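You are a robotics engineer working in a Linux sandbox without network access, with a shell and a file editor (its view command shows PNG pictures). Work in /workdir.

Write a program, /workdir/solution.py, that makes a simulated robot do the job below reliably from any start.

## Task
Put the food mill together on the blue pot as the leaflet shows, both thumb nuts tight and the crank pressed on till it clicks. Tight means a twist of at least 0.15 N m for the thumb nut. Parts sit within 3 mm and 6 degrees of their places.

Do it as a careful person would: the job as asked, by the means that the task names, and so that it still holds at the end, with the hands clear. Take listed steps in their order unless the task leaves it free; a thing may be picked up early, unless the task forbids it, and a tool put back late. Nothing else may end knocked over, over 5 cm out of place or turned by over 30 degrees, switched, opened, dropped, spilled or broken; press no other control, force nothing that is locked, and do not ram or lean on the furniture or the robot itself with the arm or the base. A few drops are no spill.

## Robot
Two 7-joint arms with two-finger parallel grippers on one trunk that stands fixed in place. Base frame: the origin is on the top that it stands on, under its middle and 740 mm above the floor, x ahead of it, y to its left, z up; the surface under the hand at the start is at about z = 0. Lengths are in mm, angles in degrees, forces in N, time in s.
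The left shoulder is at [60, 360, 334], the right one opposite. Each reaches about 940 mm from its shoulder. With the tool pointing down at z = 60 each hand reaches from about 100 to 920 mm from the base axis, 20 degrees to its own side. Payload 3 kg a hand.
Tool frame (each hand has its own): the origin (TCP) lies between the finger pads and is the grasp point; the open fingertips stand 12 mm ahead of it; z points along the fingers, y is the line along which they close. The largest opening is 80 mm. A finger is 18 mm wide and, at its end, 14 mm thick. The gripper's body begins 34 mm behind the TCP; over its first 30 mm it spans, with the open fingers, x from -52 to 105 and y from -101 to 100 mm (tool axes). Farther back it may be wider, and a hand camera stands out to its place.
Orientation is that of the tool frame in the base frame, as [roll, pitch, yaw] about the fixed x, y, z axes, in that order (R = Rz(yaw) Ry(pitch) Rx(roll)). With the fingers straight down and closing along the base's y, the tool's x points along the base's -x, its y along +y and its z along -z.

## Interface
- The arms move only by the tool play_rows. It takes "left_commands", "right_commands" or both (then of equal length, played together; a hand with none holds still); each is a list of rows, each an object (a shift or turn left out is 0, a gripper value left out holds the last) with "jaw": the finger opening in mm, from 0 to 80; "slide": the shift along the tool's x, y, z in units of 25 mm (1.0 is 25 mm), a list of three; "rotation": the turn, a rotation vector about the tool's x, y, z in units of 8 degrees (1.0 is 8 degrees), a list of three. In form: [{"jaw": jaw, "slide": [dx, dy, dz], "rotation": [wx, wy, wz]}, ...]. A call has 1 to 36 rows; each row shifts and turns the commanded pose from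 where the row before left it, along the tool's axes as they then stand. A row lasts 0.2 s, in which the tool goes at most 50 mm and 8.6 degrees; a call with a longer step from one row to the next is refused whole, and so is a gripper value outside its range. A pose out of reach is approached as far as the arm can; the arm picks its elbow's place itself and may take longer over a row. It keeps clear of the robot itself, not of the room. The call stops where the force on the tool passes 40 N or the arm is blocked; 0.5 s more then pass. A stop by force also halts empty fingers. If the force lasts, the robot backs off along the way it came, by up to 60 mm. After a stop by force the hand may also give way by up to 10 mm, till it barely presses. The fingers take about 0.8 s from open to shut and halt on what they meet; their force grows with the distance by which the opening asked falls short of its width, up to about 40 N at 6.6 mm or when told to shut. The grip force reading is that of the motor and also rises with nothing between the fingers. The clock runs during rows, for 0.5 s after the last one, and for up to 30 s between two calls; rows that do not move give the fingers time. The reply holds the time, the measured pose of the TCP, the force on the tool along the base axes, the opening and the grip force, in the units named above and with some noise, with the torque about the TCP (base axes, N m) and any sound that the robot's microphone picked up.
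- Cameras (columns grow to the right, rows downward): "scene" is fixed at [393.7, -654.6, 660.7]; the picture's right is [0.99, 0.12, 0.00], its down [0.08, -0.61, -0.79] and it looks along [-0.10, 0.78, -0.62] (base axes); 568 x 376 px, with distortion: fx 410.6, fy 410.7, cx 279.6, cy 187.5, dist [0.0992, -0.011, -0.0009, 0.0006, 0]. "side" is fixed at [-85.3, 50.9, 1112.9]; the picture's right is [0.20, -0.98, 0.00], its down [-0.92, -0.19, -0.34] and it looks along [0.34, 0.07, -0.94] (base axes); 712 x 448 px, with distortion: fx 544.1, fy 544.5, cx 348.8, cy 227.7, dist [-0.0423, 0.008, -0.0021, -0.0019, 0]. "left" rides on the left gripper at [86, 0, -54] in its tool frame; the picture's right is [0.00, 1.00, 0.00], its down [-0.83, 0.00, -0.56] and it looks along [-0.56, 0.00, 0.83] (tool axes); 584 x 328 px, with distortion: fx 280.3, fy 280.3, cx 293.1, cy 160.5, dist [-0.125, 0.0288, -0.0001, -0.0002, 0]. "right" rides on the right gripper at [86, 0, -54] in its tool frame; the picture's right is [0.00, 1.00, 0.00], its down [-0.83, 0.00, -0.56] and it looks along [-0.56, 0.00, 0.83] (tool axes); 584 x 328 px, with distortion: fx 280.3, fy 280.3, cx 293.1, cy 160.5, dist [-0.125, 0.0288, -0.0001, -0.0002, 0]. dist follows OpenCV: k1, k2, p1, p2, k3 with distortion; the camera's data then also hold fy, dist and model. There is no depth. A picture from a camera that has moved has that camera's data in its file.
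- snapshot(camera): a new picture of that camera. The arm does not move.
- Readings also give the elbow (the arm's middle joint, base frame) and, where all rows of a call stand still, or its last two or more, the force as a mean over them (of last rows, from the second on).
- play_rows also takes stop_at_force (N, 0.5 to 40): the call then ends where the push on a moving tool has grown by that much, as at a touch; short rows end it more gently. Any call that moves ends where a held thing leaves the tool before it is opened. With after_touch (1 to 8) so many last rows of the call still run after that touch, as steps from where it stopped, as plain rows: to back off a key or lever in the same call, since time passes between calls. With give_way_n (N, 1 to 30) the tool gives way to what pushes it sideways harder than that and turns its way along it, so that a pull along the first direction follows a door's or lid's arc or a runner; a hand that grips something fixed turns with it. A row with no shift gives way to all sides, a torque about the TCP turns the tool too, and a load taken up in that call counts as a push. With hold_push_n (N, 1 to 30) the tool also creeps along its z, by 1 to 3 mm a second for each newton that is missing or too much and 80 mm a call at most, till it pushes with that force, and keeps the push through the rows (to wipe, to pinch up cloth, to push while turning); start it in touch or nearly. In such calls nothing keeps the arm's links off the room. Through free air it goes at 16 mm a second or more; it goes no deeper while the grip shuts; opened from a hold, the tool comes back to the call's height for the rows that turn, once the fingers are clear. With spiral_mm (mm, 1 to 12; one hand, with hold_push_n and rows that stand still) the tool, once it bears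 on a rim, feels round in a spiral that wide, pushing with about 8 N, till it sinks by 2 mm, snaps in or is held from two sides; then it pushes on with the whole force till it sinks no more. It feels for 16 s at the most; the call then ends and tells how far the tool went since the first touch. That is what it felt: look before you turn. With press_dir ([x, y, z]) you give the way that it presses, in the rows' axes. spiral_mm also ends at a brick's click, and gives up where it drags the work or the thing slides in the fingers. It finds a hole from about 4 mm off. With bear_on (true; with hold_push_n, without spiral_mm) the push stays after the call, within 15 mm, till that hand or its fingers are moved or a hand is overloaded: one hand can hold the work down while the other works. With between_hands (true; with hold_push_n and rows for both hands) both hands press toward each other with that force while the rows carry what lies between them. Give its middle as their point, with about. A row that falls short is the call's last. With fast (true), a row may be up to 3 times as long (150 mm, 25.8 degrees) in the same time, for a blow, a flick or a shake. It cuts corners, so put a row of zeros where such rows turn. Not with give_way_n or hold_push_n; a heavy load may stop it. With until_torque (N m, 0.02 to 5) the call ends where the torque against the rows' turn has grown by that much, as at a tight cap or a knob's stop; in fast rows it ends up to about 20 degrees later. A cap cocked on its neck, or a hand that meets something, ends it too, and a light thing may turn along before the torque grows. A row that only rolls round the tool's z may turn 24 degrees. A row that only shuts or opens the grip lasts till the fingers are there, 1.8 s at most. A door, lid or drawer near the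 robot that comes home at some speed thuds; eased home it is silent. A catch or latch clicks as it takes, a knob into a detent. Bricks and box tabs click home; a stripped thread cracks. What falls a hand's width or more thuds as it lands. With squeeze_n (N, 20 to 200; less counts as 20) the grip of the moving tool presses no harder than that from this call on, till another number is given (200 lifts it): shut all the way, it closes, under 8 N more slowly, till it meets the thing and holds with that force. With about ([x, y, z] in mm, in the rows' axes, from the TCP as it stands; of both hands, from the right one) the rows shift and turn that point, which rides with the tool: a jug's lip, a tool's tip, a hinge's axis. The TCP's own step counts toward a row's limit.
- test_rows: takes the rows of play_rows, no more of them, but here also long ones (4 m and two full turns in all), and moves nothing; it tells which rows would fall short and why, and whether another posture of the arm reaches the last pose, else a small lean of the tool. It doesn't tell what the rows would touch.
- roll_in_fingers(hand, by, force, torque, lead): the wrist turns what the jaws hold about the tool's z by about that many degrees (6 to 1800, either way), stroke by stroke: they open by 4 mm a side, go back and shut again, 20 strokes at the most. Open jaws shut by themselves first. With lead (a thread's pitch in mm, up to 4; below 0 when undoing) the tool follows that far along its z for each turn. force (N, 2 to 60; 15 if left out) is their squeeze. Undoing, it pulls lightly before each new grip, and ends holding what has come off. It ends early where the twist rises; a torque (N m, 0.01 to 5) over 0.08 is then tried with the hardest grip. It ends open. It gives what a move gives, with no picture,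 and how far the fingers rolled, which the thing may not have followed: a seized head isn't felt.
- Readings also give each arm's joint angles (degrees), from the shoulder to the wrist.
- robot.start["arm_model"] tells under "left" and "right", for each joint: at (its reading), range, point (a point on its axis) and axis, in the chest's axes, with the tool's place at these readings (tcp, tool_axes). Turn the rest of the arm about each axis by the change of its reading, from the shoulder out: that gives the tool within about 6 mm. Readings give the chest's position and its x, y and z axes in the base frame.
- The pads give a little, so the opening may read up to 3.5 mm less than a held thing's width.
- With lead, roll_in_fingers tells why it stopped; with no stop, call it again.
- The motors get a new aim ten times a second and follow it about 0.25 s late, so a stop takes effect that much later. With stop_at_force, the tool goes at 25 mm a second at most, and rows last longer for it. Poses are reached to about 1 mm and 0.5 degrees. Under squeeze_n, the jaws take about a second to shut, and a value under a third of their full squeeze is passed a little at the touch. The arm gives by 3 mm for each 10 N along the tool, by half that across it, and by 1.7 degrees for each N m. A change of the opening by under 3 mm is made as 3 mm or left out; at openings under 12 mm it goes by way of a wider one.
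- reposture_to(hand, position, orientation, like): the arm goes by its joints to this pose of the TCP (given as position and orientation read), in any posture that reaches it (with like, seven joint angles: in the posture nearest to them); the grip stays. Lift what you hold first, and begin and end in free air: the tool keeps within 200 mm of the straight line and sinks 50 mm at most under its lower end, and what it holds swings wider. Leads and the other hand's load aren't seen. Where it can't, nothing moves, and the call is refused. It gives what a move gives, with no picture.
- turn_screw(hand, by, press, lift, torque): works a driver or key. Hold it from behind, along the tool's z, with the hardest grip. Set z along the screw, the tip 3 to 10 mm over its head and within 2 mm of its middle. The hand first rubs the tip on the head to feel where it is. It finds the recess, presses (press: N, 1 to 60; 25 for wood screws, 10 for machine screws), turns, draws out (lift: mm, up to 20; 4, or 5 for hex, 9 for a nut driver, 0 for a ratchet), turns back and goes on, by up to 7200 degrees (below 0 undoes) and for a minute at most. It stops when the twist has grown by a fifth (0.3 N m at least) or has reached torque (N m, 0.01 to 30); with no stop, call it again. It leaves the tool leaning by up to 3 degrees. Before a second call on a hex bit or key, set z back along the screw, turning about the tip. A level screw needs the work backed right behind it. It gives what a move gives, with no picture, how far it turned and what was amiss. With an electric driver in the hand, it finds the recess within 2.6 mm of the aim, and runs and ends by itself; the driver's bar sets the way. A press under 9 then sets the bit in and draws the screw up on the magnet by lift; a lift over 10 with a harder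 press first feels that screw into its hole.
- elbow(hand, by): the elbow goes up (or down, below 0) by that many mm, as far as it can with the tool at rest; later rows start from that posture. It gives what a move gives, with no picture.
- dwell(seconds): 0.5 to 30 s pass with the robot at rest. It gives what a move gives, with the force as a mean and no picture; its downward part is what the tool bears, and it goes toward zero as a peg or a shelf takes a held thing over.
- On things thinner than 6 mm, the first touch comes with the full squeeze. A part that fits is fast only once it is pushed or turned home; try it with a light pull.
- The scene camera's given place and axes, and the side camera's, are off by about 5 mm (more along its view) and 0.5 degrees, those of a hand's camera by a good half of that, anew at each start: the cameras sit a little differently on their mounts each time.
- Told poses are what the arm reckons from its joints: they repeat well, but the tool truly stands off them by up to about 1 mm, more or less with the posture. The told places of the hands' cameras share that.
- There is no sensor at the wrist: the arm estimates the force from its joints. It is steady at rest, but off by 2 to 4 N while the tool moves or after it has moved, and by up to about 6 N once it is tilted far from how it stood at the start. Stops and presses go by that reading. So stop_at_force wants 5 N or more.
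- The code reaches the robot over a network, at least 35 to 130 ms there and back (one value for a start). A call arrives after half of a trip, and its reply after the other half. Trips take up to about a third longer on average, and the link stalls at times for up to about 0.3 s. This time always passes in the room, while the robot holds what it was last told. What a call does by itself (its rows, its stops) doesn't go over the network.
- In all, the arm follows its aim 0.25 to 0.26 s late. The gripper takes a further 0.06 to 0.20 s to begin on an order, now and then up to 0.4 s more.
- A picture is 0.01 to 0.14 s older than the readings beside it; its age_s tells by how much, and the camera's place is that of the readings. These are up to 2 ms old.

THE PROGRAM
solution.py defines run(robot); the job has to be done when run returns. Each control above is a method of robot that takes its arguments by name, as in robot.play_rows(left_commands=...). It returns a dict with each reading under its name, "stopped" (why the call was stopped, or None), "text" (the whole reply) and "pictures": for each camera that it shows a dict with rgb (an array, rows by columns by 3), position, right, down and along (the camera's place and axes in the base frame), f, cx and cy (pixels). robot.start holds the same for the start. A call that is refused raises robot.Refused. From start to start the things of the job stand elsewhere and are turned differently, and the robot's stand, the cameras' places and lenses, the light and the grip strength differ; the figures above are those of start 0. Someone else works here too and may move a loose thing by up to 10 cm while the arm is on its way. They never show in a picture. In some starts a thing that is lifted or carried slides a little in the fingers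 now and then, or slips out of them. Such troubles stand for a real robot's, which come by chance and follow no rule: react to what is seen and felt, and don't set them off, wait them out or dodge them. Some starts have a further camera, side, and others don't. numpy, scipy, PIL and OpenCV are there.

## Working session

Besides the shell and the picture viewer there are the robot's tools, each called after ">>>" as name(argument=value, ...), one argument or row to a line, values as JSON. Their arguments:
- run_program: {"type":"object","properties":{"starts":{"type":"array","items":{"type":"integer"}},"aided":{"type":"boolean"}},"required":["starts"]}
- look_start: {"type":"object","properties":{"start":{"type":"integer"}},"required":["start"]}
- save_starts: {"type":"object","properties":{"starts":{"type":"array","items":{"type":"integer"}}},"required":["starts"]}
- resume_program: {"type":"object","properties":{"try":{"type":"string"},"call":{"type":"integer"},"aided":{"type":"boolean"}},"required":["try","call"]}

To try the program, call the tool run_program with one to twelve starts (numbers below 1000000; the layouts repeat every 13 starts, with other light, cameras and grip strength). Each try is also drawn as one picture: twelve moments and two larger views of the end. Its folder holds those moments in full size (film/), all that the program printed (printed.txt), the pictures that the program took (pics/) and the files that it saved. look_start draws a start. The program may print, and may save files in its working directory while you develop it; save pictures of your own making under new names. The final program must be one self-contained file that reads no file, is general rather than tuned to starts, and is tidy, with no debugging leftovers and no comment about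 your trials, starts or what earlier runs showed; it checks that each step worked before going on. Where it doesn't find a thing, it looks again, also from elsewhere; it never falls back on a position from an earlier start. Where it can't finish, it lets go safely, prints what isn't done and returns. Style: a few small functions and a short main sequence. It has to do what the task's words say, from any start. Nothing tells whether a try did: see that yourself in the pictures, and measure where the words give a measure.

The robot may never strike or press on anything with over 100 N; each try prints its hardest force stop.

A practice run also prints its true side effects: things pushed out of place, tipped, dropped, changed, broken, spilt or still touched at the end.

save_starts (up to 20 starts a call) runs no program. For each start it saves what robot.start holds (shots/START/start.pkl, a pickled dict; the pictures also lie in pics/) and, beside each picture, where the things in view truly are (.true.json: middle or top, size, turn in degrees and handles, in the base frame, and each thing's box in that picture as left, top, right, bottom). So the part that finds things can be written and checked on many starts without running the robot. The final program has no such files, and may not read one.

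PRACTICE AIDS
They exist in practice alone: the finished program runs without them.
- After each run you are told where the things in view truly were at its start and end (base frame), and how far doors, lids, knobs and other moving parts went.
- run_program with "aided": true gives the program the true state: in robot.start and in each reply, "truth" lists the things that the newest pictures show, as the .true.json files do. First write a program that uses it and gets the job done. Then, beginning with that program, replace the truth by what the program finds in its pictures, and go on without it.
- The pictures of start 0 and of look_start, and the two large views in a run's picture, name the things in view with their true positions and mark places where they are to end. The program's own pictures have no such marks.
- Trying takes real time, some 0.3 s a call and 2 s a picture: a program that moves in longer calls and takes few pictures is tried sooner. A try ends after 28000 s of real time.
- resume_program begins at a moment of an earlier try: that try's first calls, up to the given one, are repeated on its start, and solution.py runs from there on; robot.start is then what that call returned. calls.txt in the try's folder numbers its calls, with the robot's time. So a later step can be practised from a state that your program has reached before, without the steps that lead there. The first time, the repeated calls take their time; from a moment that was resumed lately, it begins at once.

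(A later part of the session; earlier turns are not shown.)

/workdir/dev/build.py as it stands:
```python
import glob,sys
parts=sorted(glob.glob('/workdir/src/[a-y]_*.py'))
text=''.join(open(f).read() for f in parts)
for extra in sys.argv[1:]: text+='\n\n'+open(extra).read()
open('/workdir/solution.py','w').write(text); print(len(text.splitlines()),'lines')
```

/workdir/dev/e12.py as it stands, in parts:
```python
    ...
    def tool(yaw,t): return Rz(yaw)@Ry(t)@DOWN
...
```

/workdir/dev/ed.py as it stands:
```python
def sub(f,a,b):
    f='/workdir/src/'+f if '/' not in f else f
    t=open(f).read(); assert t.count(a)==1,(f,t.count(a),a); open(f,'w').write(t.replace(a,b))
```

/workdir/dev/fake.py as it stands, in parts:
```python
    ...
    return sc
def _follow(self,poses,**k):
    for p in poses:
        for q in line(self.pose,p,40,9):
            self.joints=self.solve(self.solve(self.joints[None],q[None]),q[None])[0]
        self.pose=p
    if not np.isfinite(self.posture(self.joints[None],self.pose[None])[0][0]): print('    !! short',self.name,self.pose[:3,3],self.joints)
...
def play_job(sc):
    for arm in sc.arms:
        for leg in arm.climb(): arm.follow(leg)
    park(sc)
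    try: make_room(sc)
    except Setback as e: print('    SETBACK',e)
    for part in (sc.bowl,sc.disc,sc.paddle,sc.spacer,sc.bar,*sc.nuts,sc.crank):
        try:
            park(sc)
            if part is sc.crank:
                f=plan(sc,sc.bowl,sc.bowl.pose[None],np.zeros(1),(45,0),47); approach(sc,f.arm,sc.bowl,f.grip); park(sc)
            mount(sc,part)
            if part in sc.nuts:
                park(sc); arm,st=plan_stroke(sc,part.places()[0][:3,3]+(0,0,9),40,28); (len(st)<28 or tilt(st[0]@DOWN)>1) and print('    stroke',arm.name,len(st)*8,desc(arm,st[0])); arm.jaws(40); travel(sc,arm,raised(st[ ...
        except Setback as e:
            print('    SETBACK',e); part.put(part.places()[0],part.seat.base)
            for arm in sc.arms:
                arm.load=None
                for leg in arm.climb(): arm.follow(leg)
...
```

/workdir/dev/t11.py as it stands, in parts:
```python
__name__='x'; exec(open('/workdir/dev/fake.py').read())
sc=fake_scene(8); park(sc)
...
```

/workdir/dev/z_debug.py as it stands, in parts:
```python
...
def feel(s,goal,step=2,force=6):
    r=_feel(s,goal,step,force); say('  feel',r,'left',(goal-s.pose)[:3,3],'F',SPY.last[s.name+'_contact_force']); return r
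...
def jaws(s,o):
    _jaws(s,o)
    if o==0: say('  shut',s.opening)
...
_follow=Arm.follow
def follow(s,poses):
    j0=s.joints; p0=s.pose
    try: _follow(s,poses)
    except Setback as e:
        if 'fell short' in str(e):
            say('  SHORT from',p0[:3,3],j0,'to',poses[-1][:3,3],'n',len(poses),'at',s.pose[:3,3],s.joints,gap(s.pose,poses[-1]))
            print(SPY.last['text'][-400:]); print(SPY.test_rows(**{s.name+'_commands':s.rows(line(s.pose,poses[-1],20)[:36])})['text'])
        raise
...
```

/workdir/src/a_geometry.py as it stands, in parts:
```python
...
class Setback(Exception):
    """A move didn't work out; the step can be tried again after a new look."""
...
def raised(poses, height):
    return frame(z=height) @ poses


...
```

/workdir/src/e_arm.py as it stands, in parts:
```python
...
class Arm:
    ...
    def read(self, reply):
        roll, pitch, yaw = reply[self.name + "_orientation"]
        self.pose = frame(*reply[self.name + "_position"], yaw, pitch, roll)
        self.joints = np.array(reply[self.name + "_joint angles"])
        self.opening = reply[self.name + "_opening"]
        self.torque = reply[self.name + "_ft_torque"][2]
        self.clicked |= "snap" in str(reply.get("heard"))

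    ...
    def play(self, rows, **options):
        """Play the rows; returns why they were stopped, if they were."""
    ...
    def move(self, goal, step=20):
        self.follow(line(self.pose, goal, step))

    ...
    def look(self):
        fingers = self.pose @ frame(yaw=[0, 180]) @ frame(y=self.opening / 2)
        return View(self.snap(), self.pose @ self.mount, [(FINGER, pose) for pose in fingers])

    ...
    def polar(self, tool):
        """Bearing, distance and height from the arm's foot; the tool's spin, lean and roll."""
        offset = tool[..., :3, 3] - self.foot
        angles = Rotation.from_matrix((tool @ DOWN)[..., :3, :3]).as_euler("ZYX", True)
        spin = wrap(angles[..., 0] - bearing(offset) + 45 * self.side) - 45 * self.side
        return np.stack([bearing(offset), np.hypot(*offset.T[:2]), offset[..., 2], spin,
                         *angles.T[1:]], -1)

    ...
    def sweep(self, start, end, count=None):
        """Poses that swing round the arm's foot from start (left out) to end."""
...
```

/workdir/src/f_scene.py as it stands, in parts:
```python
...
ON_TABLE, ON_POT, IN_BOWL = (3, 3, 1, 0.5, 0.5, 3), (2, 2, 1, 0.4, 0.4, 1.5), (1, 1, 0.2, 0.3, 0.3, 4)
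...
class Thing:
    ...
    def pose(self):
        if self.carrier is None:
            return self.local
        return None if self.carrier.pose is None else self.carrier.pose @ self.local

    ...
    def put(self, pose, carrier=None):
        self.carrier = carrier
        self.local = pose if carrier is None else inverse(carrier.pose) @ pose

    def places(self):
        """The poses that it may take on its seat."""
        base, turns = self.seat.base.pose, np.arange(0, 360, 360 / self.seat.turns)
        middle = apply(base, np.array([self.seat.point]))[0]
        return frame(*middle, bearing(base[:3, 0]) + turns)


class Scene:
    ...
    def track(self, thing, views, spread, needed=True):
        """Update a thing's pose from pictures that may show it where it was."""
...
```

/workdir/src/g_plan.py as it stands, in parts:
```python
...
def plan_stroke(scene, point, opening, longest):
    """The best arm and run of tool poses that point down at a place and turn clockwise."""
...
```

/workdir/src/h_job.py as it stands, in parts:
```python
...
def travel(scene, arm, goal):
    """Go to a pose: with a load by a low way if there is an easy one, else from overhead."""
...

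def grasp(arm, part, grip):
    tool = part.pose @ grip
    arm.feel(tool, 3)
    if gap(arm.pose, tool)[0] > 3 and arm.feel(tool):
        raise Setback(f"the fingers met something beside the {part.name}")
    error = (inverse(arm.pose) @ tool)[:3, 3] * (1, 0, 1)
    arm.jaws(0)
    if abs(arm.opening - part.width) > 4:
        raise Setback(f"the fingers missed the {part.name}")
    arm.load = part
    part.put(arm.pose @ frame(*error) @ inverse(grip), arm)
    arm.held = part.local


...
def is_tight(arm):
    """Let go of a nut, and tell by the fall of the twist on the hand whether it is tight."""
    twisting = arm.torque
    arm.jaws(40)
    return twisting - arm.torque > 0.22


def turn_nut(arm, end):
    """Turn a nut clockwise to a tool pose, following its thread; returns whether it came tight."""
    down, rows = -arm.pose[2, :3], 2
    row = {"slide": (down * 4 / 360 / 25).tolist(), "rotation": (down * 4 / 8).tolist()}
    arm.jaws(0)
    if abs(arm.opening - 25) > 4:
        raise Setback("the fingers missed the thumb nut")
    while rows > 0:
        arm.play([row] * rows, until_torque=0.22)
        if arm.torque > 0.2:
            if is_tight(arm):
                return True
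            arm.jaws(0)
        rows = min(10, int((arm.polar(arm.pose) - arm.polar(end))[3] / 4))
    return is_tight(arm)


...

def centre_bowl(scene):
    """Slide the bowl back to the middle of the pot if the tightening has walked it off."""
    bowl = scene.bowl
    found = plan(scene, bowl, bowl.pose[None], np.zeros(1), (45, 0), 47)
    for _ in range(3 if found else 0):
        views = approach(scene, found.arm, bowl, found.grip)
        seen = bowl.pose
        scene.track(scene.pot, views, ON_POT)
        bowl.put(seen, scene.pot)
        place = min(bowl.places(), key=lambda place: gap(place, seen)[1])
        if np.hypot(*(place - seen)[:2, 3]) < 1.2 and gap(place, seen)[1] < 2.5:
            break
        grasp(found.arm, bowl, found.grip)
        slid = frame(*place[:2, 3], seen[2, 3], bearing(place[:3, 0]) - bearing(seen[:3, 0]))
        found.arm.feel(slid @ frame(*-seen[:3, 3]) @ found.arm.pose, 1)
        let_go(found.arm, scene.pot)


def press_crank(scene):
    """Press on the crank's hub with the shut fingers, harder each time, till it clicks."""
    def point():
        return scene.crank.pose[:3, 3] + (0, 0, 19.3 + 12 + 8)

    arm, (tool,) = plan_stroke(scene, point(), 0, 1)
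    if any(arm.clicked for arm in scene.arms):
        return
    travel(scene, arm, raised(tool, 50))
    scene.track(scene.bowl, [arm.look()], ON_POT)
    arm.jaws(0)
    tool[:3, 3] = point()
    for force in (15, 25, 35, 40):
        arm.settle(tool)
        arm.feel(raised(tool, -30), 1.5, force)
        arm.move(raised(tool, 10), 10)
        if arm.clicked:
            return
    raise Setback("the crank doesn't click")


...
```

```bash
cd /workdir && export OMP_NUM_THREADS=1 OPENBLAS_NUM_THREADS=1; cat > /tmp/e5.py <<'EOF'
exec(open('/workdir/dev/ed.py').read())
t=open('/workdir/src/h_job.py').read(); a=t.index('def turn_nut'); b=t.index('def centre_bowl')
t=t[:a]+'''def turn_nut(arm, nut, end):
    """Turn a nut clockwise to a tool pose, following its thread; returns whether it came tight."""
    down, rows = -arm.pose[2, :3], 2
    row = {"slide": (down * 4 / 360 / 25).tolist(), "rotation": (down * 4 / 8).tolist()}
    shut_on(arm, nut)
    while rows > 0:
        arm.play([row] * rows, until_torque=0.22)
        if arm.torque > 0.2:
            if is_tight(arm):
                return True
            shut_on(arm, nut)
        rows = min(10, int((arm.polar(arm.pose) - arm.polar(end))[3] / 4))
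    return is_tight(arm)


def tighten(scene, nut):
    """Screw a nut down, stroke by stroke."""
    arm, stroke = plan_stroke(scene, nut.places()[0][:3, 3] + (0, 0, 9), 40, 28)
    middle = stroke[len(stroke) // 2]
    arm.jaws(40)
    travel(scene, arm, raised(middle, 50))
    scene.track(scene.bowl, [arm.look()], ON_POT)
    stroke[:, :2, 3] = nut.places()[0][:2, 3]
    arm.feel(middle, 4)
    for _ in range(3200 // (8 * len(stroke) - 4)):
        arm.follow(arm.sweep(arm.pose, stroke[0]))
        if turn_nut(arm, nut, stroke[-1]):
            nut.put(raised(nut.places()[0], -6), scene.bowl)
            arm.follow(arm.sweep(arm.pose, middle))
            return arm.move(raised(middle, 50), 10)
    raise Setback("the thumb nut doesn't come tight")


'''+t[b:]
open('/workdir/src/h_job.py','w').write(t)
sub('h_job.py','''def grasp(arm, part, grip):''','''def shut_on(arm, part):
    arm.jaws(0)
    if abs(arm.opening - part.width) > 4:
        raise Setback(f"the fingers missed the {part.name}")


def grasp(arm, part, grip):''')
sub('h_job.py','''    arm.jaws(0)
    if abs(arm.opening - part.width) > 4:
        raise Setback(f"the fingers missed the {part.name}")
    arm.load = part''','''    shut_on(arm, part)
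    arm.load = part''')
sub('h_job.py','''    """Press on the crank's hub with the shut fingers, harder each time, till it clicks."""
    def point():
        return scene.crank.pose[:3, 3] + (0, 0, 19.3 + 12 + 8)

    arm, (tool,) = plan_stroke(scene, point(), 0, 1)
''','''    """Press on the crank's hub with the shut fingers, harder each time, till it clicks."""
    arm, (tool,) = plan_stroke(scene, scene.crank.pose[:3, 3] + (0, 0, 40), 0, 1)
''')
sub('h_job.py','''    tool[:3, 3] = point()
''','''    tool[:2, 3] = scene.crank.pose[:2, 3] - 12 * tool[:2, 2]
''')
sub('/workdir/dev/fake.py','raised(st[0],50)','raised(st[len(st)//2],50)')
sub('/workdir/dev/fake.py','def _follow(self,poses,**k)','def _follow(self,poses,*a,**k)')
sub('/workdir/dev/z_debug.py','''def follow(s,poses):
    j0=s.joints; p0=s.pose
    try: _follow(s,poses)''','''def follow(s,poses,**k):
    j0=s.joints; p0=s.pose
    try: _follow(s,poses,**k)''')
EOF
python /tmp/e5.py; (timeout 550 python -u dev/fake.py 0 9 7 > /tmp/f1.txt 2>&1 & timeout 550 python -u dev/fake.py 10 11 12 1 > /tmp/f2.txt 2>&1; wait); cat /tmp/f1.txt /tmp/f2.txt | grep -v 'None$'
```

```text
layout 0
    sieve disc shift 2.3s 12.3 left (r495 z23 s37 l15) -> (r457 z23 s11 l15)
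    spacer seat 6.0s 6.1 right (r537 z14 s118 l0) -> (r523 z132 s116 l0)
    stroke right 144 (r620 z158 s113 l0)
    stroke left 224 (r328 z160 s111 l15)
    crank shift 0.5s 17.5 left (r394 z19 s-163 l-31) -> (r569 z32 s-126 l60)
layout 9
    cross bar seat 1.2s 6.4 right (r592 z26 s26 l15) -> (r561 z147 s-35 l15)
    thumb nut seat 7.3s 7.9 left (r467 z19 s27 l-15) -> (r517 z168 s41 l-15)
    crank shift 1.0s 20.0 right (r797 z19 s65 l1) -> (r761 z20 s32 l1)
    crank shift 1.4s 22.7 left (r408 z19 s-79 l-31) -> (r418 z31 s-126 l60)
layout 7
    (overhead carry) bowl
    paddle seat 10.1s 6.4 right (r313 z82 s6 l22) -> (r575 z149 s-28 l22)
    spacer seat 10.3s 11.2 right (r257 z17 s-19 l37) -> (r578 z135 s-28 l38)
    spacer shift 1.2s 5.8 left (r716 z14 s-48 l0) -> (r440 z14 s-34 l0)
    cross bar seat 0.7s 6.3 right (r510 z26 s57 l-7) -> (r575 z147 s22 l-7)
    thumb nut seat 6.3s 10.1 right (r209 z19 s-19 l45) -> (r667 z168 s-62 l45)
    thumb nut shift 3.6s 5.4 left (r541 z14 s-56 l0) -> (r440 z15 s-44 l0)
    stroke right 88 (r667 z160 s97 l-15)
    crank shift 0.6s 18.6 left (r409 z18 s124 l16) -> (r467 z18 s60 l16)
    crank shift 2.0s 18.8 left (r424 z19 s-125 l-31) -> (r438 z31 s-22 l60)
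layout 10
    sieve disc shift 2.7s 9.9 right (r291 z23 s2 l30) -> (r472 z23 s6 l30)
    paddle seat 6.2s 7.4 right (r466 z82 s-11 l30) -> (r270 z149 s5 l30)
    cross bar seat 0.3s 10.0 right (r424 z26 s-78 l30) -> (r270 z147 s-15 l30)
    cross bar shift 0.4s 8.4 right (r424 z26 s102 l0) -> (r522 z15 s122 l0)
    stroke left 136 (r662 z160 s7 l-15)
    crank shift 0.3s 20.5 right (r292 z17 s111 l-6) -> (r538 z17 s-12 l-6)
    (overhead carry) crank
    (overhead carry) crank
    crank shift 1.0s 13.9 right (r567 z19 s164 l-31) -> (r568 z31 s119 l60)
layout 11
    thumb nut seat 4.7s 10.8 left (r575 z19 s106 l45) -> (r217 z168 s-1 l45)
    thumb nut shift 3.2s 8.8 left (r575 z19 s-54 l0) -> (r456 z19 s-79 l0)
    crank shift 0.4s 21.8 left (r620 z19 s-19 l-31) -> (r420 z32 s-14 l60)
    crank seat 9.8s 6.1 right (r358 z18 s-23 l15) -> (r577 z179 s-103 l15)
layout 12
    spacer seat 3.7s 8.2 right (r718 z16 s162 l-8) -> (r585 z134 s151 l-7)
    crank shift 1.4s 15.9 left (r486 z19 s-90 l1) -> (r554 z20 s7 l1)
    crank shift 2.7s 17.2 right (r442 z19 s97 l-31) -> (r396 z31 s11 l60)
layout 1
    crank shift 0.9s 23.2 left (r618 z19 s-205 l-31) -> (r420 z32 s-14 l60)
```

```bash
cd /workdir && python dev/build.py dev/z_debug.py
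```

```text
1394 lines
```

>>> run_program(
  starts=[0,1,6,7,9,10],
  aided=true,
)

```text
start 0: the program ran to its end; ended at 1274 s after 692 calls; force stops 0; side effects: none; picture: runs/035_start0/film.png
truly, at the start (base frame, mm): enamel pot middle [183.0, 148.0, 45.0], turned -98.0 degrees; mill bowl middle [364.0, 452.0, 48.0], turned 78.0 degrees; sieve disc middle [72.0, -135.0, 10.0], turned 88.0 degrees; mill paddle middle [326.0, -172.0, 52.0], turned -10.0 degrees; spacer sleeve middle [350.0, 93.0, 8.0], turned -25.0 degrees; cross bar middle [507.0, 53.0, 18.0], turned -80.0 degrees; thumb nut middle [356.0, 22.0, 8.0], turned 136.0 degrees; thumb nut middle [432.0, -220.0, 8.0], turned -8.0 degrees; mill crank middle [165.0, -17.0, 10.0], turned 36.0 degrees; leaflet middle [671.0, 127.0, 133.0], turned -89.0 degrees; bar rest middle [507.0, 53.0, 7.0], turned -80.0 degrees
truly, at the end (base frame, mm): enamel pot middle [180.0, 145.0, 45.0], turned -99.0 degrees; mill bowl middle [178.0, 143.0, 108.0], turned 56.0 degrees; sieve disc middle [177.0, 142.0, 73.0], turned 86.0 degrees; mill paddle middle [179.0, 139.0, 120.0], turned -3.0 degrees; spacer sleeve middle [177.0, 142.0, 126.0], turned -54.0 degrees; cross bar middle [178.0, 142.0, 139.0], turned -124.0 degrees; thumb nut middle [356.0, 22.0, 8.0], turned 136.0 degrees; thumb nut middle [233.0, 224.0, 151.0], turned 7.0 degrees; mill crank middle [165.0, -17.0, 10.0], turned 36.0 degrees; bar rest middle [507.0, 53.0, 7.0], turned -80.0 degrees
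68 Setback: the bowl slipped out of the fingers
155 Setback: the sieve disc isn't where it was
325 Setback: the cross bar slipped out of the fingers
692 Setback: the fingers missed the thumb nut
692 END real 1680 cpu 240
692 QUIT (debug limit)

start 1: the program ran to its end; ended at 1458 s after 822 calls; force stops 0; side effects: none; picture: runs/035_start1/film.png
truly, at the start (base frame, mm): enamel pot middle [405.0, 168.0, 45.0], turned -77.0 degrees; mill bowl middle [305.0, 513.0, 48.0], turned 21.0 degrees; sieve disc middle [158.0, -7.0, 10.0], turned -74.0 degrees; mill paddle middle [244.0, -284.0, 52.0], turned 62.0 degrees; spacer sleeve middle [299.0, -46.0, 8.0], turned -23.0 degrees; cross bar middle [416.0, -89.0, 18.0], turned -79.0 degrees; thumb nut middle [202.0, 157.0, 8.0], turned -1.0 degrees; thumb nut middle [494.0, -4.0, 8.0], turned 20.0 degrees; mill crank middle [304.0, -183.0, 10.0], turned 0.0 degrees; leaflet middle [689.0, 239.0, 133.0], turned -83.0 degrees; bar rest middle [416.0, -89.0, 7.0], turned -79.0 degrees
truly, at the end (base frame, mm): enamel pot middle [389.0, 254.0, 45.0], turned -60.0 degrees; mill bowl middle [387.0, 254.0, 108.0], turned -96.0 degrees; sieve disc middle [386.0, 254.0, 73.0], turned -114.0 degrees; mill paddle middle [388.0, 256.0, 120.0], turned 84.0 degrees; spacer sleeve middle [385.0, 253.0, 126.0], turned -26.0 degrees; cross bar middle [387.0, 254.0, 139.0], turned -96.0 degrees; thumb nut middle [377.0, 157.0, 151.0], turned -97.0 degrees; thumb nut middle [494.0, -4.0, 8.0], turned 20.0 degrees; mill crank middle [304.0, -183.0, 10.0], turned 0.0 degrees; bar rest middle [416.0, -89.0, 7.0], turned -79.0 degrees; leaflet middle [689.0, 239.0, 133.0], turned -83.0 degrees
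540 Setback: the fingers missed the thumb nut
633 Setback: the fingers missed the thumb nut
717 Setback: the fingers missed the thumb nut
822 Setback: the fingers missed the thumb nut
822 END real 2215 cpu 201
822 QUIT (debug limit)

start 6: the program ran to its end; ended at 1148 s after 608 calls; force stops 0; side effects: mill bowl is still touched; picture: runs/035_start6/film.png
truly, at the start (base frame, mm): enamel pot middle [524.0, 20.0, 45.0], turned 20.0 degrees; mill bowl middle [572.0, -281.0, 48.0], turned -7.0 degrees; sieve disc middle [512.0, 228.0, 10.0], turned 85.0 degrees; mill paddle middle [356.0, 488.0, 52.0], turned -155.0 degrees; spacer sleeve middle [634.0, 248.0, 8.0], turned -121.0 degrees; cross bar middle [311.0, 284.0, 18.0], turned 80.0 degrees; thumb nut middle [348.0, 112.0, 8.0], turned 37.0 degrees; thumb nut middle [707.0, 308.0, 8.0], turned -177.0 degrees; mill crank middle [543.0, 414.0, 10.0], turned 90.0 degrees; bar rest middle [311.0, 284.0, 7.0], turned 80.0 degrees
truly, at the end (base frame, mm): enamel pot middle [520.0, 8.0, 45.0], turned 11.0 degrees; mill bowl middle [518.0, 10.0, 108.0], turned -53.0 degrees; sieve disc middle [518.0, 11.0, 73.0], turned 3.0 degrees; mill paddle middle [521.0, 12.0, 120.0], turned 70.0 degrees; spacer sleeve middle [518.0, 11.0, 126.0], turned 158.0 degrees; cross bar middle [518.0, 10.0, 139.0], turned -52.0 degrees; thumb nut middle [459.0, 87.0, 151.0], turned -91.0 degrees; thumb nut middle [707.0, 308.0, 8.0], turned -177.0 degrees; mill crank middle [543.0, 414.0, 10.0], turned 90.0 degrees; leaflet middle [204.0, -101.0, 133.0], turned 92.0 degrees
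437 Setback: the fingers missed the thumb nut
494 Setback: the fingers missed the thumb nut
551 Setback: the fingers missed the thumb nut
608 Setback: the fingers missed the thumb nut
608 END real 1594 cpu 167
608 QUIT (debug limit)

start 7: the program ran to its end; ended at 1335 s after 730 calls; force stops 0; side effects: none; picture: runs/035_start7/film.png
truly, at the start (base frame, mm): enamel pot middle [204.0, 196.0, 45.0], turned -83.0 degrees; mill bowl middle [290.0, 510.0, 48.0], turned -109.0 degrees; sieve disc middle [419.0, 220.0, 10.0], turned -162.0 degrees; mill paddle middle [293.0, -153.0, 52.0], turned -22.0 degrees; spacer sleeve middle [309.0, -312.0, 8.0], turned 102.0 degrees; cross bar middle [483.0, -76.0, 18.0], turned -89.0 degrees; thumb nut middle [396.0, -186.0, 8.0], turned 154.0 degrees; thumb nut middle [154.0, -173.0, 8.0], turned 94.0 degrees; mill crank middle [122.0, -19.0, 10.0], turned 135.0 degrees; leaflet middle [681.0, 139.0, 133.0], turned -100.0 degrees; bar rest middle [483.0, -76.0, 7.0], turned -89.0 degrees
truly, at the end (base frame, mm): enamel pot middle [201.0, 158.0, 45.0], turned -95.0 degrees; mill bowl middle [200.0, 156.0, 108.0], turned -141.0 degrees; sieve disc middle [199.0, 155.0, 73.0], turned 147.0 degrees; mill paddle middle [197.0, 153.0, 120.0], turned -79.0 degrees; spacer sleeve middle [199.0, 156.0, 126.0], turned 58.0 degrees; cross bar middle [199.0, 155.0, 139.0], turned -141.0 degrees; thumb nut middle [396.0, -186.0, 8.0], turned 154.0 degrees; thumb nut middle [276.0, 217.0, 151.0], turned -111.0 degrees; mill crank middle [122.0, -19.0, 10.0], turned 135.0 degrees; bar rest middle [484.0, -76.0, 7.0], turned -89.0 degrees; leaflet middle [681.0, 139.0, 133.0], turned -100.0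 degrees
490 Setback: the fingers missed the thumb nut
494 Setback: row 1 steps farther than a row can; nothing moved
595 Setback: the fingers missed the thumb nut
730 Setback: the fingers missed the thumb nut
730 END real 1996 cpu 197
730 QUIT (debug limit)

start 9: the program ran to its end; ended at 1120 s after 571 calls; force stops 0; side effects: mill bowl is still touched; picture: runs/035_start9/film.png
truly, at the start (base frame, mm): enamel pot middle [505.0, -18.0, 45.0], turned 3.0 degrees; mill bowl middle [441.0, -409.0, 48.0], turned -144.0 degrees; sieve disc middle [717.0, 91.0, 10.0], turned -154.0 degrees; mill paddle middle [504.0, 375.0, 52.0], turned -88.0 degrees; spacer sleeve middle [391.0, 147.0, 8.0], turned 61.0 degrees; cross bar middle [321.0, 171.0, 18.0], turned 90.0 degrees; thumb nut middle [386.0, 26.0, 8.0], turned -9.0 degrees; thumb nut middle [646.0, 197.0, 8.0], turned 25.0 degrees; mill crank middle [394.0, 389.0, 10.0], turned -138.0 degrees; bar rest middle [321.0, 171.0, 7.0], turned 90.0 degrees
truly, at the end (base frame, mm): enamel pot middle [503.0, -18.0, 45.0], turned 2.0 degrees; mill bowl middle [504.0, -21.0, 108.0], turned 137.0 degrees; sieve disc middle [504.0, -21.0, 73.0], turned 129.0 degrees; mill paddle middle [501.0, -20.0, 120.0], turned -160.0 degrees; spacer sleeve middle [504.0, -21.0, 126.0], turned -5.0 degrees; cross bar middle [503.0, -20.0, 139.0], turned 137.0 degrees; thumb nut middle [386.0, 26.0, 8.0], turned -9.0 degrees; thumb nut middle [575.0, -87.0, 151.0], turned -54.0 degrees; mill crank middle [394.0, 389.0, 10.0], turned -138.0 degrees; bar rest middle [321.0, 171.0, 7.0], turned 90.0 degrees; leaflet middle [157.0, -47.0, 133.0], turned 90.0 degrees
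94 Setback: the sieve disc slipped out of the fingers
457 Setback: the fingers missed the thumb nut
514 Setback: the fingers missed the thumb nut
571 Setback: the fingers missed the thumb nut
571 END real 1524 cpu 206
571 QUIT (debug limit)

start 10: the program ran to its end; ended at 1191 s after 596 calls; force stops 0; side effects: mill bowl is still touched; picture: runs/035_start10/film.png
truly, at the start (base frame, mm): enamel pot middle [318.0, -279.0, 45.0], turned 2.0 degrees; mill bowl middle [390.0, 38.0, 48.0], turned -167.0 degrees; sieve disc middle [200.0, -615.0, 10.0], turned 151.0 degrees; mill paddle middle [391.0, -683.0, 52.0], turned 165.0 degrees; spacer sleeve middle [521.0, -163.0, 8.0], turned -48.0 degrees; cross bar middle [472.0, -461.0, 18.0], turned -92.0 degrees; thumb nut middle [438.0, -213.0, 8.0], turned -123.0 degrees; thumb nut middle [551.0, -552.0, 8.0], turned 123.0 degrees; mill crank middle [290.0, -487.0, 10.0], turned 174.0 degrees; leaflet middle [686.0, -140.0, 133.0], turned -82.0 degrees; bar rest middle [472.0, -461.0, 7.0], turned -92.0 degrees
truly, at the end (base frame, mm): enamel pot middle [317.0, -280.0, 45.0], turned 2.0 degrees; mill bowl middle [319.0, -281.0, 108.0], turned 137.0 degrees; sieve disc middle [319.0, -282.0, 73.0], turned -127.0 degrees; mill paddle middle [316.0, -281.0, 120.0], turned -160.0 degrees; spacer sleeve middle [319.0, -282.0, 126.0], turned -122.0 degrees; cross bar middle [320.0, -282.0, 139.0], turned -42.0 degrees; thumb nut middle [392.0, -348.0, 151.0], turned 100.0 degrees; thumb nut middle [551.0, -552.0, 8.0], turned 123.0 degrees; mill crank middle [290.0, -487.0, 10.0], turned 174.0 degrees; bar rest middle [472.0, -461.0, 7.0], turned -92.0 degrees; leaflet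 middle [686.0, -140.0, 133.0], turned -82.0 degrees
214 Setback: the cross bar isn't where it was
482 Setback: the fingers missed the thumb nut
539 Setback: the fingers missed the thumb nut
596 Setback: the fingers missed the thumb nut
596 END real 1486 cpu 182
596 QUIT (debug limit)
```

```bash
cd /workdir && for s in 9 6; do echo == $s; awk '/STEP tighten/{f=1} f' runs/035_start$s/log.txt | head -70 | cut -c1-170; done
```

```text
== 9
[287 536s] STEP tighten thumb nut
[296 557s]     fit#120 BOWL 0.84 d [-0.3  1.  -0.1] [0.1 0.1 0.3] at [504.9 -18.4  59.9] tilt 0.2
[297 560s]   feel False left [0.1 0.2 0.7] F [-0.6, -3.0, 2.1]
[299 566s]   shut 25.8
[307 583s]   tight? -0.1 -0.11 drop 0.01 False [0.0, -0.2, 1.8] [0.6, -1.3, 2.2] nutz [8.0, 156.0]
[309 591s]   shut 25.4
[317 609s]   tight? -0.19 -0.2 drop 0.01 False [0.3, -0.5, 1.4] [0.0, 0.0, 1.2] nutz [8.0, 156.0]
[319 617s]   shut 25.8
[327 637s]   tight? 0.0 -0.02 drop 0.02 False [-0.1, 0.4, 0.8] [-0.1, -1.7, 0.7] nutz [8.0, 155.0]
[329 644s]   shut 25.1
[337 662s]   tight? -0.04 -0.06 drop 0.02 False [0.2, -2.4, 2.0] [0.0, -2.6, 2.0] nutz [8.0, 155.0]
[339 670s]   shut 25.2
[347 689s]   tight? -0.12 -0.15 drop 0.03 False [1.2, -0.7, 1.3] [0.0, -1.0, 0.4] nutz [8.0, 154.0]
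[349 697s]   shut 25.3
[357 716s]   tight? -0.16 -0.16 drop 0.00 False [-1.4, -1.1, 1.3] [-1.4, -0.5, 2.3] nutz [8.0, 153.0]
[359 724s]   shut 25.2
[367 741s]   tight? -0.15 -0.13 drop -0.02 False [0.8, -0.9, 2.0] [0.6, -0.9, 1.7] nutz [8.0, 153.0]
[369 749s]   shut 25.2
[377 767s]   tight? -0.03 0.02 drop -0.05 False [-0.2, -0.3, 1.4] [0.0, 0.4, 1.1] nutz [8.0, 152.0]
[379 775s]   shut 25.2
[387 793s]   tight? -0.14 -0.1 drop -0.04 False [-1.3, -0.4, 1.1] [-1.6, 0.1, 0.3] nutz [8.0, 152.0]
[389 802s]   shut 24.8
[397 819s]   tight? -0.07 -0.07 drop 0.00 False [1.3, -1.4, 1.6] [-1.0, -1.3, 0.9] nutz [8.0, 151.0]
[399 827s]   shut 24.4
[455 885s]   tight? -0.02 -0.05 drop 0.03 False [-1.1, -2.8, 0.6] [-0.4, -1.5, 0.9] nutz [8.0, 151.0]
[457 894s]   shut 0.0
[457 894s] Setback: the fingers missed the thumb nut
[506 965s]   search LEAFLET [156.3 -47.    0.4] yaw 90 tilt 1
[506 965s]   search FULL_POT [503.6 -20.5  -0.1] yaw 137 tilt 0
[506 965s]   search CRANK [429.3 395.    9.3] yaw -138 tilt 91
[506 965s]   search NUT [385.3  25.7  -0.1] yaw -0 tilt 0
[511 999s]     fit#121 BOWL 0.83 d [ 1.   0.6 -1.3] [-0.1 -0.4  0.5] at [504.2 -20.3  58.7] tilt 0.4
[512 1002s]   feel False left [0.5 0.4 0.6] F [-2.0, -1.0, 2.7]
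[514 1008s]   shut 5.0
[514 1008s] Setback: the fingers missed the thumb nut
[563 1078s]   search LEAFLET [156.5 -46.7   0.9] yaw 90 tilt 1
[563 1078s]   search FULL_POT [503.2 -20.7   0.5] yaw 137 tilt 0
[563 1078s]   search CRANK [429.1 394.4   9.7] yaw -139 tilt 91
[563 1078s]   search NUT [385.4  25.7  -0.4] yaw -0 tilt 0
[568 1111s]     fit#122 BOWL 0.84 d [ 0.7  0.2 -1.3] [-0.1 -0.4  0. ] at [504.5 -20.3  58.7] tilt 0.4
[569 1115s]   feel False left [ 0.7 -0.7 -1.4] F [0.1, 0.7, 2.4]
[571 1120s]   shut 5.2
[571 1120s] Setback: the fingers missed the thumb nut
[571 1120s] END real 1524 cpu 206
[571 1120s] QUIT (debug limit)
== 6
[222 415s] STEP tighten thumb nut
[231 436s]     fit#113 BOWL 0.80 d [ 0.2  0.2 -0.1] [0.1 0.1 1. ] at [523.3  20.5  59.9] tilt 0.1
[232 440s]   feel False left [ 0.4 -0.9 -0.6] F [1.1, -0.7, 0.9]
[234 445s]   shut 26.0
[242 464s]   tight? -0.17 -0.15 drop -0.02 False [1.3, -0.9, 0.9] [0.9, -0.7, 0.8] nutz [156.0, 8.0]
[244 472s]   shut 25.8
[252 493s]   tight? -0.01 0.01 drop -0.02 False [0.3, -0.5, -0.7] [0.9, -0.7, -0.8] nutz [156.0, 8.0]
[254 500s]   shut 25.8
[262 517s]   tight? -0.12 -0.14 drop 0.02 False [1.2, 0.0, -0.2] [0.9, -0.2, -0.6] nutz [155.0, 8.0]
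[264 526s]   shut 24.6
[272 544s]   tight? -0.02 -0.01 drop -0.01 False [0.3, -0.4, -0.1] [0.7, -0.4, -0.3] nutz [155.0, 8.0]
[274 552s]   shut 24.2
[282 570s]   tight? -0.12 -0.13 drop 0.01 False [0.8, -0.4, 0.3] [0.6, -0.7, 0.3] nutz [154.0, 8.0]
[284 578s]   shut 24.4
[292 597s]   tight? -0.01 -0.06 drop 0.05 False [-0.1, -1.1, 0.1] [-0.1, -1.3, -0.3] nutz [153.0, 8.0]
[294 605s]   shut 24.4
[302 622s]   tight? 0.1 0.12 drop -0.02 False [1.6, -0.4, 0.2] [0.9, -0.2, -0.4] nutz [153.0, 8.0]
[304 630s]   shut 24.4
[313 650s]   tight? 0.07 0.06 drop 0.01 False [1.5, -1.3, -0.3] [1.1, -0.7, -0.5] nutz [152.0, 8.0]
[315 658s]   shut 24.4
[324 677s]   tight? -0.1 -0.1 drop 0.00 False [-0.2, -1.0, -0.6] [-0.6, -1.5, -0.6] nutz [152.0, 8.0]
[326 685s]   shut 24.4
[335 704s]   tight? 0.13 0.11 drop 0.02 False [1.0, -0.7, -0.3] [1.0, -1.0, -0.4] nutz [151.0, 8.0]
[337 712s]   shut 24.2
[350 727s]   tight? 0.21 0.18 drop 0.03 False [1.6, -0.9, 0.2] [1.1, -0.9, -0.4] nutz [151.0, 8.0]
[351 728s]   shut 24.4
[370 746s]   tight? 0.23 0.13 drop 0.10 False [-0.7, 1.5, 0.3] [0.6, 0.2, 0.2] nutz [151.0, 8.0]
[371 747s]   shut 24.4
[385 760s]   tight? 0.23 0.06 drop 0.17 False [2.1, 0.4, 0.1] [0.2, -0.6, 0.0] nutz [151.0, 8.0]
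[386 761s]   shut 24.4
[399 773s]   tight? 0.3 0.17 drop 0.13 False [2.2, 1.6, -0.3] [0.8, -0.2, -0.1] nutz [151.0, 8.0]
[400 775s]   shut 24.2
[417 791s]   tight? 0.23 0.16 drop 0.07 False [1.4, -0.7, -0.5] [0.8, -1.0, -0.4] nutz [151.0, 8.0]
[418 792s]   shut 24.2
[423 797s]   tight? 0.26 0.19 drop 0.07 False [-0.8, -1.6, 1.7] [0.4, -0.7, -0.3] nutz [151.0, 8.0]
[424 798s]   shut 24.2
[435 813s]   tight? 0.01 -0.01 drop 0.02 False [-1.4, -0.7, 0.9] [0.7, -0.1, 0.8] nutz [151.0, 8.0]
[437 821s]   shut 0.0
[437 821s] Setback: the fingers missed the thumb nut
[486 891s]   search LEAFLET [ 204.  -100.9   -0.6] yaw 92 tilt 1
[486 891s]   search FULL_POT [518.5  10.2   0. ] yaw 127 tilt 0
[486 891s]   search CRANK [523.3 383.6   9.5] yaw 91 tilt 91
[486 891s]   search NUT [706.7 308.   -0.3] yaw -0 tilt 0
[491 923s]     fit#114 BOWL 0.76 d [-0.4  0.4  0.1] [-0.1 -0.   0.6] at [518.3   9.8  60.1] tilt 0.1
[492 926s]   feel False left [ 0.9  0.5 -0.1] F [-0.6, -1.4, -0.4]
[494 932s]   shut 5.1
[494 932s] Setback: the fingers missed the thumb nut
[543 1002s]   search LEAFLET [ 203.8 -101.4   -0.5] yaw 92 tilt 1
[543 1002s]   search FULL_POT [518.2   9.6   0.3] yaw 128 tilt 0
[543 1002s]   search CRANK [523.  383.7   9. ] yaw 91 tilt 91
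[543 1002s]   search NUT [706.6 308.3  -0.9] yaw 0 tilt 0
[548 1031s]     fit#115 BOWL 0.77 d [0.2 0.2 0.4] [-0.2  0.   0. ] at [518.4   9.4  60.4] tilt 0.2
[549 1034s]   feel False left [ 0.3 -0.2  0.9] F [-0.6, -0.7, 0.8]
[551 1040s]   shut 5.1
[551 1040s] Setback: the fingers missed the thumb nut
[600 1112s]   search LEAFLET [ 203.5 -101.8    0.1] yaw 92 tilt 1
[600 1112s]   search FULL_POT [517.9   9.8  -0. ] yaw 127 tilt 0
[600 1112s]   search CRANK [522.9 383.4  10.1] yaw 90 tilt 91
[600 1112s]   search NUT [706.7 308.   -0.6] yaw 0 tilt 0
[605 1139s]     fit#116 BOWL 0.77 d [0.2 0.2 0.2] [-0.1 -0.   0. ] at [518.3   9.8  60.2] tilt 0.1
[606 1143s]   feel False left [-0.2  0.5  0.3] F [0.0, -1.5, 0.1]
[608 1148s]   shut 5.1
[608 1148s] Setback: the fingers missed the thumb nut
[608 1148s] END real 1594 cpu 167
[608 1148s] QUIT (debug limit)
```

```bash
cd /workdir && grep -v 'fit#' runs/035_start0/log.txt | sed -n 1,110p | cut -c1-190; echo; grep -B8 -A3 'row 1 steps' runs/035_start7/log.txt | cut -c1-200; grep -n 'POT' runs/035_start1/log.txt | cut -c1-150
```

```text
[0 0s] STEP make_room
[55 78s]   search LEAFLET [670.3 127.2   0.5] yaw -89 tilt 0
[55 78s]   search POT [182.4 147.9   0.5] yaw 83 tilt 1
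[55 78s]   search BOWL [363.4 451.8   0.4] yaw 78 tilt 0
[55 78s]   search DISC [  72.3 -134.4    1.6] yaw 0 tilt 0
[55 78s]   search BAR [506.9  53.3  15. ] yaw 100 tilt 1
[55 78s]   search CRANK [129.4 -18.8  10.4] yaw 35 tilt 91
[55 78s]   search PADDLE [ 324.9 -168.4   -1.3] yaw -10 tilt 0
[55 78s]   search NUT [356.   22.5  -0.4] yaw -0 tilt 0
[55 78s]   search NUT [ 432.1 -219.    -0.7] yaw 0 tilt 0
[55 78s]   search SPACER [350.5  93.    0.5] yaw 0 tilt 0
[55 78s] STEP mount bowl
[55 78s] plan bowl seat 2.7 right (r811 z66 s-42 l0) -> (r465 z125 s-42 l0)
[65 127s]   feel False left [ 0.2 -0.3 -0.6] F [-0.7, -3.1, 1.6]
[66 128s]   shut 2.0
[68 133s]   stop: play_rows stopped in row 10 (right hand): the held thing left the tool; the commanded pose is now th
[68 133s] Setback: the bowl slipped out of the fingers
[116 205s]   search LEAFLET [670.4 126.8   1. ] yaw -89 tilt 0
[116 205s]   search POT [181.5 147.2   1. ] yaw 82 tilt 1
[116 205s]   search BOWL [341.7 240.3   0.8] yaw 89 tilt 0
[116 205s]   search DISC [  71.9 -134.4    1.3] yaw 0 tilt 0
[116 205s]   search BAR [506.9  52.7  15.7] yaw 100 tilt 0
[116 205s]   search CRANK [129.  -18.4  10. ] yaw 35 tilt 91
[116 205s]   search PADDLE [ 324.6 -168.8   -1.7] yaw -10 tilt 0
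[116 205s]   search NUT [356.2  22.5  -0.1] yaw -0 tilt 0
[116 205s]   search NUT [ 431.9 -219.1   -1. ] yaw -0 tilt 0
[116 205s]   search SPACER [350.3  92.7   0.4] yaw -0 tilt 0
[116 205s] plan bowl seat 2.9 left (r376 z65 s64 l-0) -> (r326 z126 s88 l0)
[126 252s]   feel False left [-0.3  1.1 -0.9] F [-0.3, -1.7, 0.5]
[127 253s]   shut 2.0
[137 269s]   feel False left [ 0.4 -0.6  0.3] F [-0.8, 0.8, -2.2]
[141 273s] STEP mount sieve disc
[145 283s] plan sieve disc seat None
[145 283s] plan sieve disc shift 12.5 left (r494 z24 s49 l15) -> (r457 z23 s21 l15)
[155 308s] Setback: the sieve disc isn't where it was
[203 381s]   search LEAFLET [670.8 126.6   0.4] yaw -89 tilt 1
[203 381s]   search FULL_POT [180.9 145.9   0.8] yaw 83 tilt 0
[203 381s]   search DISC [ 118.1 -199.9    0.6] yaw 0 tilt 0
[203 381s]   search BAR [506.5  52.8  15.7] yaw 100 tilt 0
[203 381s]   search CRANK [128.9 -18.2   9.6] yaw 35 tilt 91
[203 381s]   search PADDLE [ 324.6 -168.7   -0.5] yaw -9 tilt 0
[203 381s]   search NUT [356.3  22.6  -0.7] yaw -0 tilt 0
[203 381s]   search NUT [ 431.4 -219.    -0.1] yaw 0 tilt 0
[203 381s]   search SPACER [350.4  92.6   0.2] yaw -0 tilt 0
[203 381s] plan sieve disc seat None
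[203 381s] plan sieve disc shift 10.5 left (r563 z24 s-26 l0) -> (r457 z23 s-49 l0)
[214 429s]   feel False left [0.5 0.6 0.3] F [-3.0, -0.8, 2.3]
[215 431s]   shut 17.2
[220 442s]   feel False left [-0.   0.  -1.3] F [2.1, 1.0, 1.1]
[226 455s] plan sieve disc seat 4.2 right (r388 z23 s115 l0) -> (r520 z87 s118 l0)
[236 484s]   feel False left [-0.8  0.1 -0.3] F [-3.9, 1.1, 0.8]
[237 486s]   shut 16.8
[245 497s]   feel False left [-0.   0.5 -0.4] F [-2.5, 0.7, -0.5]
[249 500s] STEP mount paddle
[253 511s] plan paddle seat 5.9 right (r327 z82 s15 l22) -> (r520 z149 s7 l22)
[263 539s]   feel False left [-0.5 -0.4 -0.8] F [-4.1, 1.4, -0.7]
[264 540s]   shut 7.9
[274 555s]   stop: play_rows stopped in row 8 (right hand): the force on the tool changed by as much as was asked; the 
[274 555s]   feel True left [ 0.5  0.  -0.9] F [-2.3, 1.5, 1.9]
[278 558s] STEP mount spacer
[282 569s] plan spacer seat 6.5 right (r538 z15 s123 l0) -> (r521 z132 s97 l0)
[293 593s]   stop: play_rows stopped in row 12 (right hand): the force on the tool changed by as much as was asked; the
[293 593s]   feel True left [-0.5 -0.  -5.8] F [-2.9, 1.4, 0.7]
[294 594s]   feel False left [ 0.1  0.3 -0.4] F [-2.9, 2.4, 1.5]
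[295 595s]   shut 17.2
[305 610s]   feel False left [-0.1  0.2 -0.7] F [-3.4, -0.6, 3.3]
[309 613s] STEP mount cross bar
[313 624s] plan cross bar seat 7.3 right (r608 z28 s57 l7) -> (r521 z147 s7 l8)
[323 641s]   feel False left [ 0.2 -0.4 -1.2] F [-3.0, 0.8, 0.1]
[324 643s]   shut 23.8
[325 644s]   stop: play_rows stopped in row 5 (right hand): the held thing left the tool; the commanded pose is now the
[325 644s] Setback: the cross bar slipped out of the fingers
[373 712s]   search LEAFLET [670.7 127.1   1.4] yaw -89 tilt 0
[373 712s]   search FULL_POT [179.9 145.9   0.7] yaw 83 tilt 0
[373 712s]   search BAR [506.9  56.9  15.8] yaw 100 tilt 0
[373 712s]   search CRANK [129.4 -18.5   9.7] yaw 35 tilt 91
[373 712s]   search NUT [ 431.6 -219.3   -0.3] yaw -0 tilt 0
[373 712s]   search NUT [356.4  22.2  -0.5] yaw 0 tilt 0
[373 712s] plan cross bar seat 6.9 right (r611 z28 s57 l15) -> (r520 z147 s7 l15)
[383 756s]   feel False left [-1.2 -0.3 -0.7] F [-1.0, 1.3, -1.2]
[384 757s]   shut 23.8
[393 772s]   feel False left [-0.1  0.2 -0.9] F [-2.8, 2.0, 0.8]
[397 775s] STEP mount thumb nut
[401 785s] plan thumb nut seat 4.1 right (r397 z19 s9 l0) -> (r618 z168 s35 l0)
[411 805s]   feel False left [ 0.   0.3 -1.4] F [-2.2, -0.8, 2.9]
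[412 807s]   shut 24.1
[421 819s]   stop: play_rows stopped in row 5 (right hand): the force on the tool changed by as much as was asked; the 
[421 819s]   feel True left [-0.4  0.4 -6. ] F [-2.9, 0.3, 1.5]
[425 822s]   stop: play_rows stopped in row 5 (right hand): the force on the tool changed by as much as was asked; the 
[425 822s]   feel True left [-0.8 -0.1 -5.8] F [-1.6, 0.1, 0.3]
[431 828s]   stop: play_rows stopped in row 6 (right hand): the force on the tool changed by as much as was asked; the 
[431 828s]   feel True left [ 0.2 -0.3 -6.2] F [-3.4, -0.5, -0.7]
[437 833s]   stop: play_rows stopped in row 6 (right hand): the force on the tool changed by as much as was asked; the 
[437 833s]   feel True left [-0.2 -0.  -5.6] F [-3.1, 0.4, 1.0]
[443 838s]   stop: play_rows stopped in row 5 (right hand): the force on the tool changed by as much as was asked; the 
[443 838s]   feel True left [ 0.3 -0.3 -6.4] F [-1.0, 0.0, 0.4]
[449 843s]   stop: play_rows stopped in row 6 (right hand): the force on the tool changed by as much as was asked; the 
[449 843s]   feel True left [ 0.4 -0.5 -1.7] F [-3.7, -0.9, -0.6]
[453 846s] STEP tighten thumb nut
[463 870s]   feel False left [-0.5  0.2 -0.3] F [-0.4, -0.9, 1.6]
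[465 874s]   shut 24.8
[469 882s]   tight? 0.25 0.24 drop 0.01 False [-1.6, 0.8, -2.5] [-1.7, 0.9, -2.6] nutz [8.0, 157.0]
[470 884s]   shut 24.8
[473 889s]   tight? 0.09 0.01 drop 0.08 False [0.0, 0.7, -0.4] [-2.5, -0.2, 0.1] nutz [8.0, 157.0]
[475 894s]   shut 25.7
[481 906s]   tight? 0.12 0.11 drop 0.01 False [-3.1, 1.6, -1.4] [-1.8, 0.3, -0.3] nutz [8.0, 156.0]
[483 911s]   shut 25.1
[488 921s]   tight? -0.08 -0.1 drop 0.02 False [-2.8, 0.2, -0.5] [-2.5, 0.3, -0.4] nutz [8.0, 156.0]
[490 926s]   shut 24.8
[497 938s]   tight? 0.07 0.08 drop -0.01 False [-1.4, 0.2, -0.4] [-1.7, 0.2, -0.4] nutz [8.0, 156.0]

[448 903s]   shut 24.8
[452 911s]   tight? -0.33 -0.31 drop -0.02 False [-0.5, 0.1, -1.1] [-0.2, -0.3, -1.3] nutz [8.0, 151.0]
[454 915s]   shut 25.2
[464 929s]   tight? -0.3 -0.25 drop -0.05 False [-1.3, -1.5, 1.0] [0.1, -0.5, -1.4] nutz [8.0, 151.0]
[466 933s]   shut 24.8
[488 957s]   tight? -0.28 -0.28 drop 0.00 False [1.8, 5.5, -1.0] [-0.9, -0.4, -0.8] nutz [8.0, 151.0]
[490 962s]   shut 0.0
[490 962s] Setback: the fingers missed the thumb nut
[494 965s] Setback: row 1 steps farther than a row can; nothing moved
[542 1040s]   search LEAFLET [680.7 138.8  -0.3] yaw -100 tilt 1
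[542 1040s]   search FULL_POT [204.  186.    0.6] yaw 79 tilt 1
[542 1040s]   search CRANK [128.1 -54.8   8.2] yaw 135 tilt 91
5:[55 82s]   search POT [404.8 167.6   1.1] yaw 103 tilt 0
24:[68 135s]     fit#8 POT 0.72 d [-1.   0.4 -0. ] [ 0.2  0.6 -0.3] at [403.8 168.   -0. ] tilt 0.6
28:[70 138s]     fit#12 POT 0.58 d [2.2 0.9 0.9] [-0.1  0.2 -0.2] at [406.  168.9   0.9] tilt 0.2
33:[75 146s]     fit#16 POT 0.50 d [-3.1 -0.7  1.2] [-0.2  1.6  0.7] at [402.9 168.2   1.2] tilt 1.6
34:[78 149s]     fit#17 POT 0.55 d [-0.2 -0.6 -0.1] [ 0.   0.9 -0.4] at [402.7 167.6  -0.1] tilt 0.9
205:[589 1025s]   search FULL_POT [410.2 213.4   0.4] yaw 84 tilt 0
215:[682 1188s]   search FULL_POT [397.4 173.7   0.2] yaw 111 tilt 0
225:[766 1352s]   search FULL_POT [385.  212.    0.4] yaw 105 tilt 0
```

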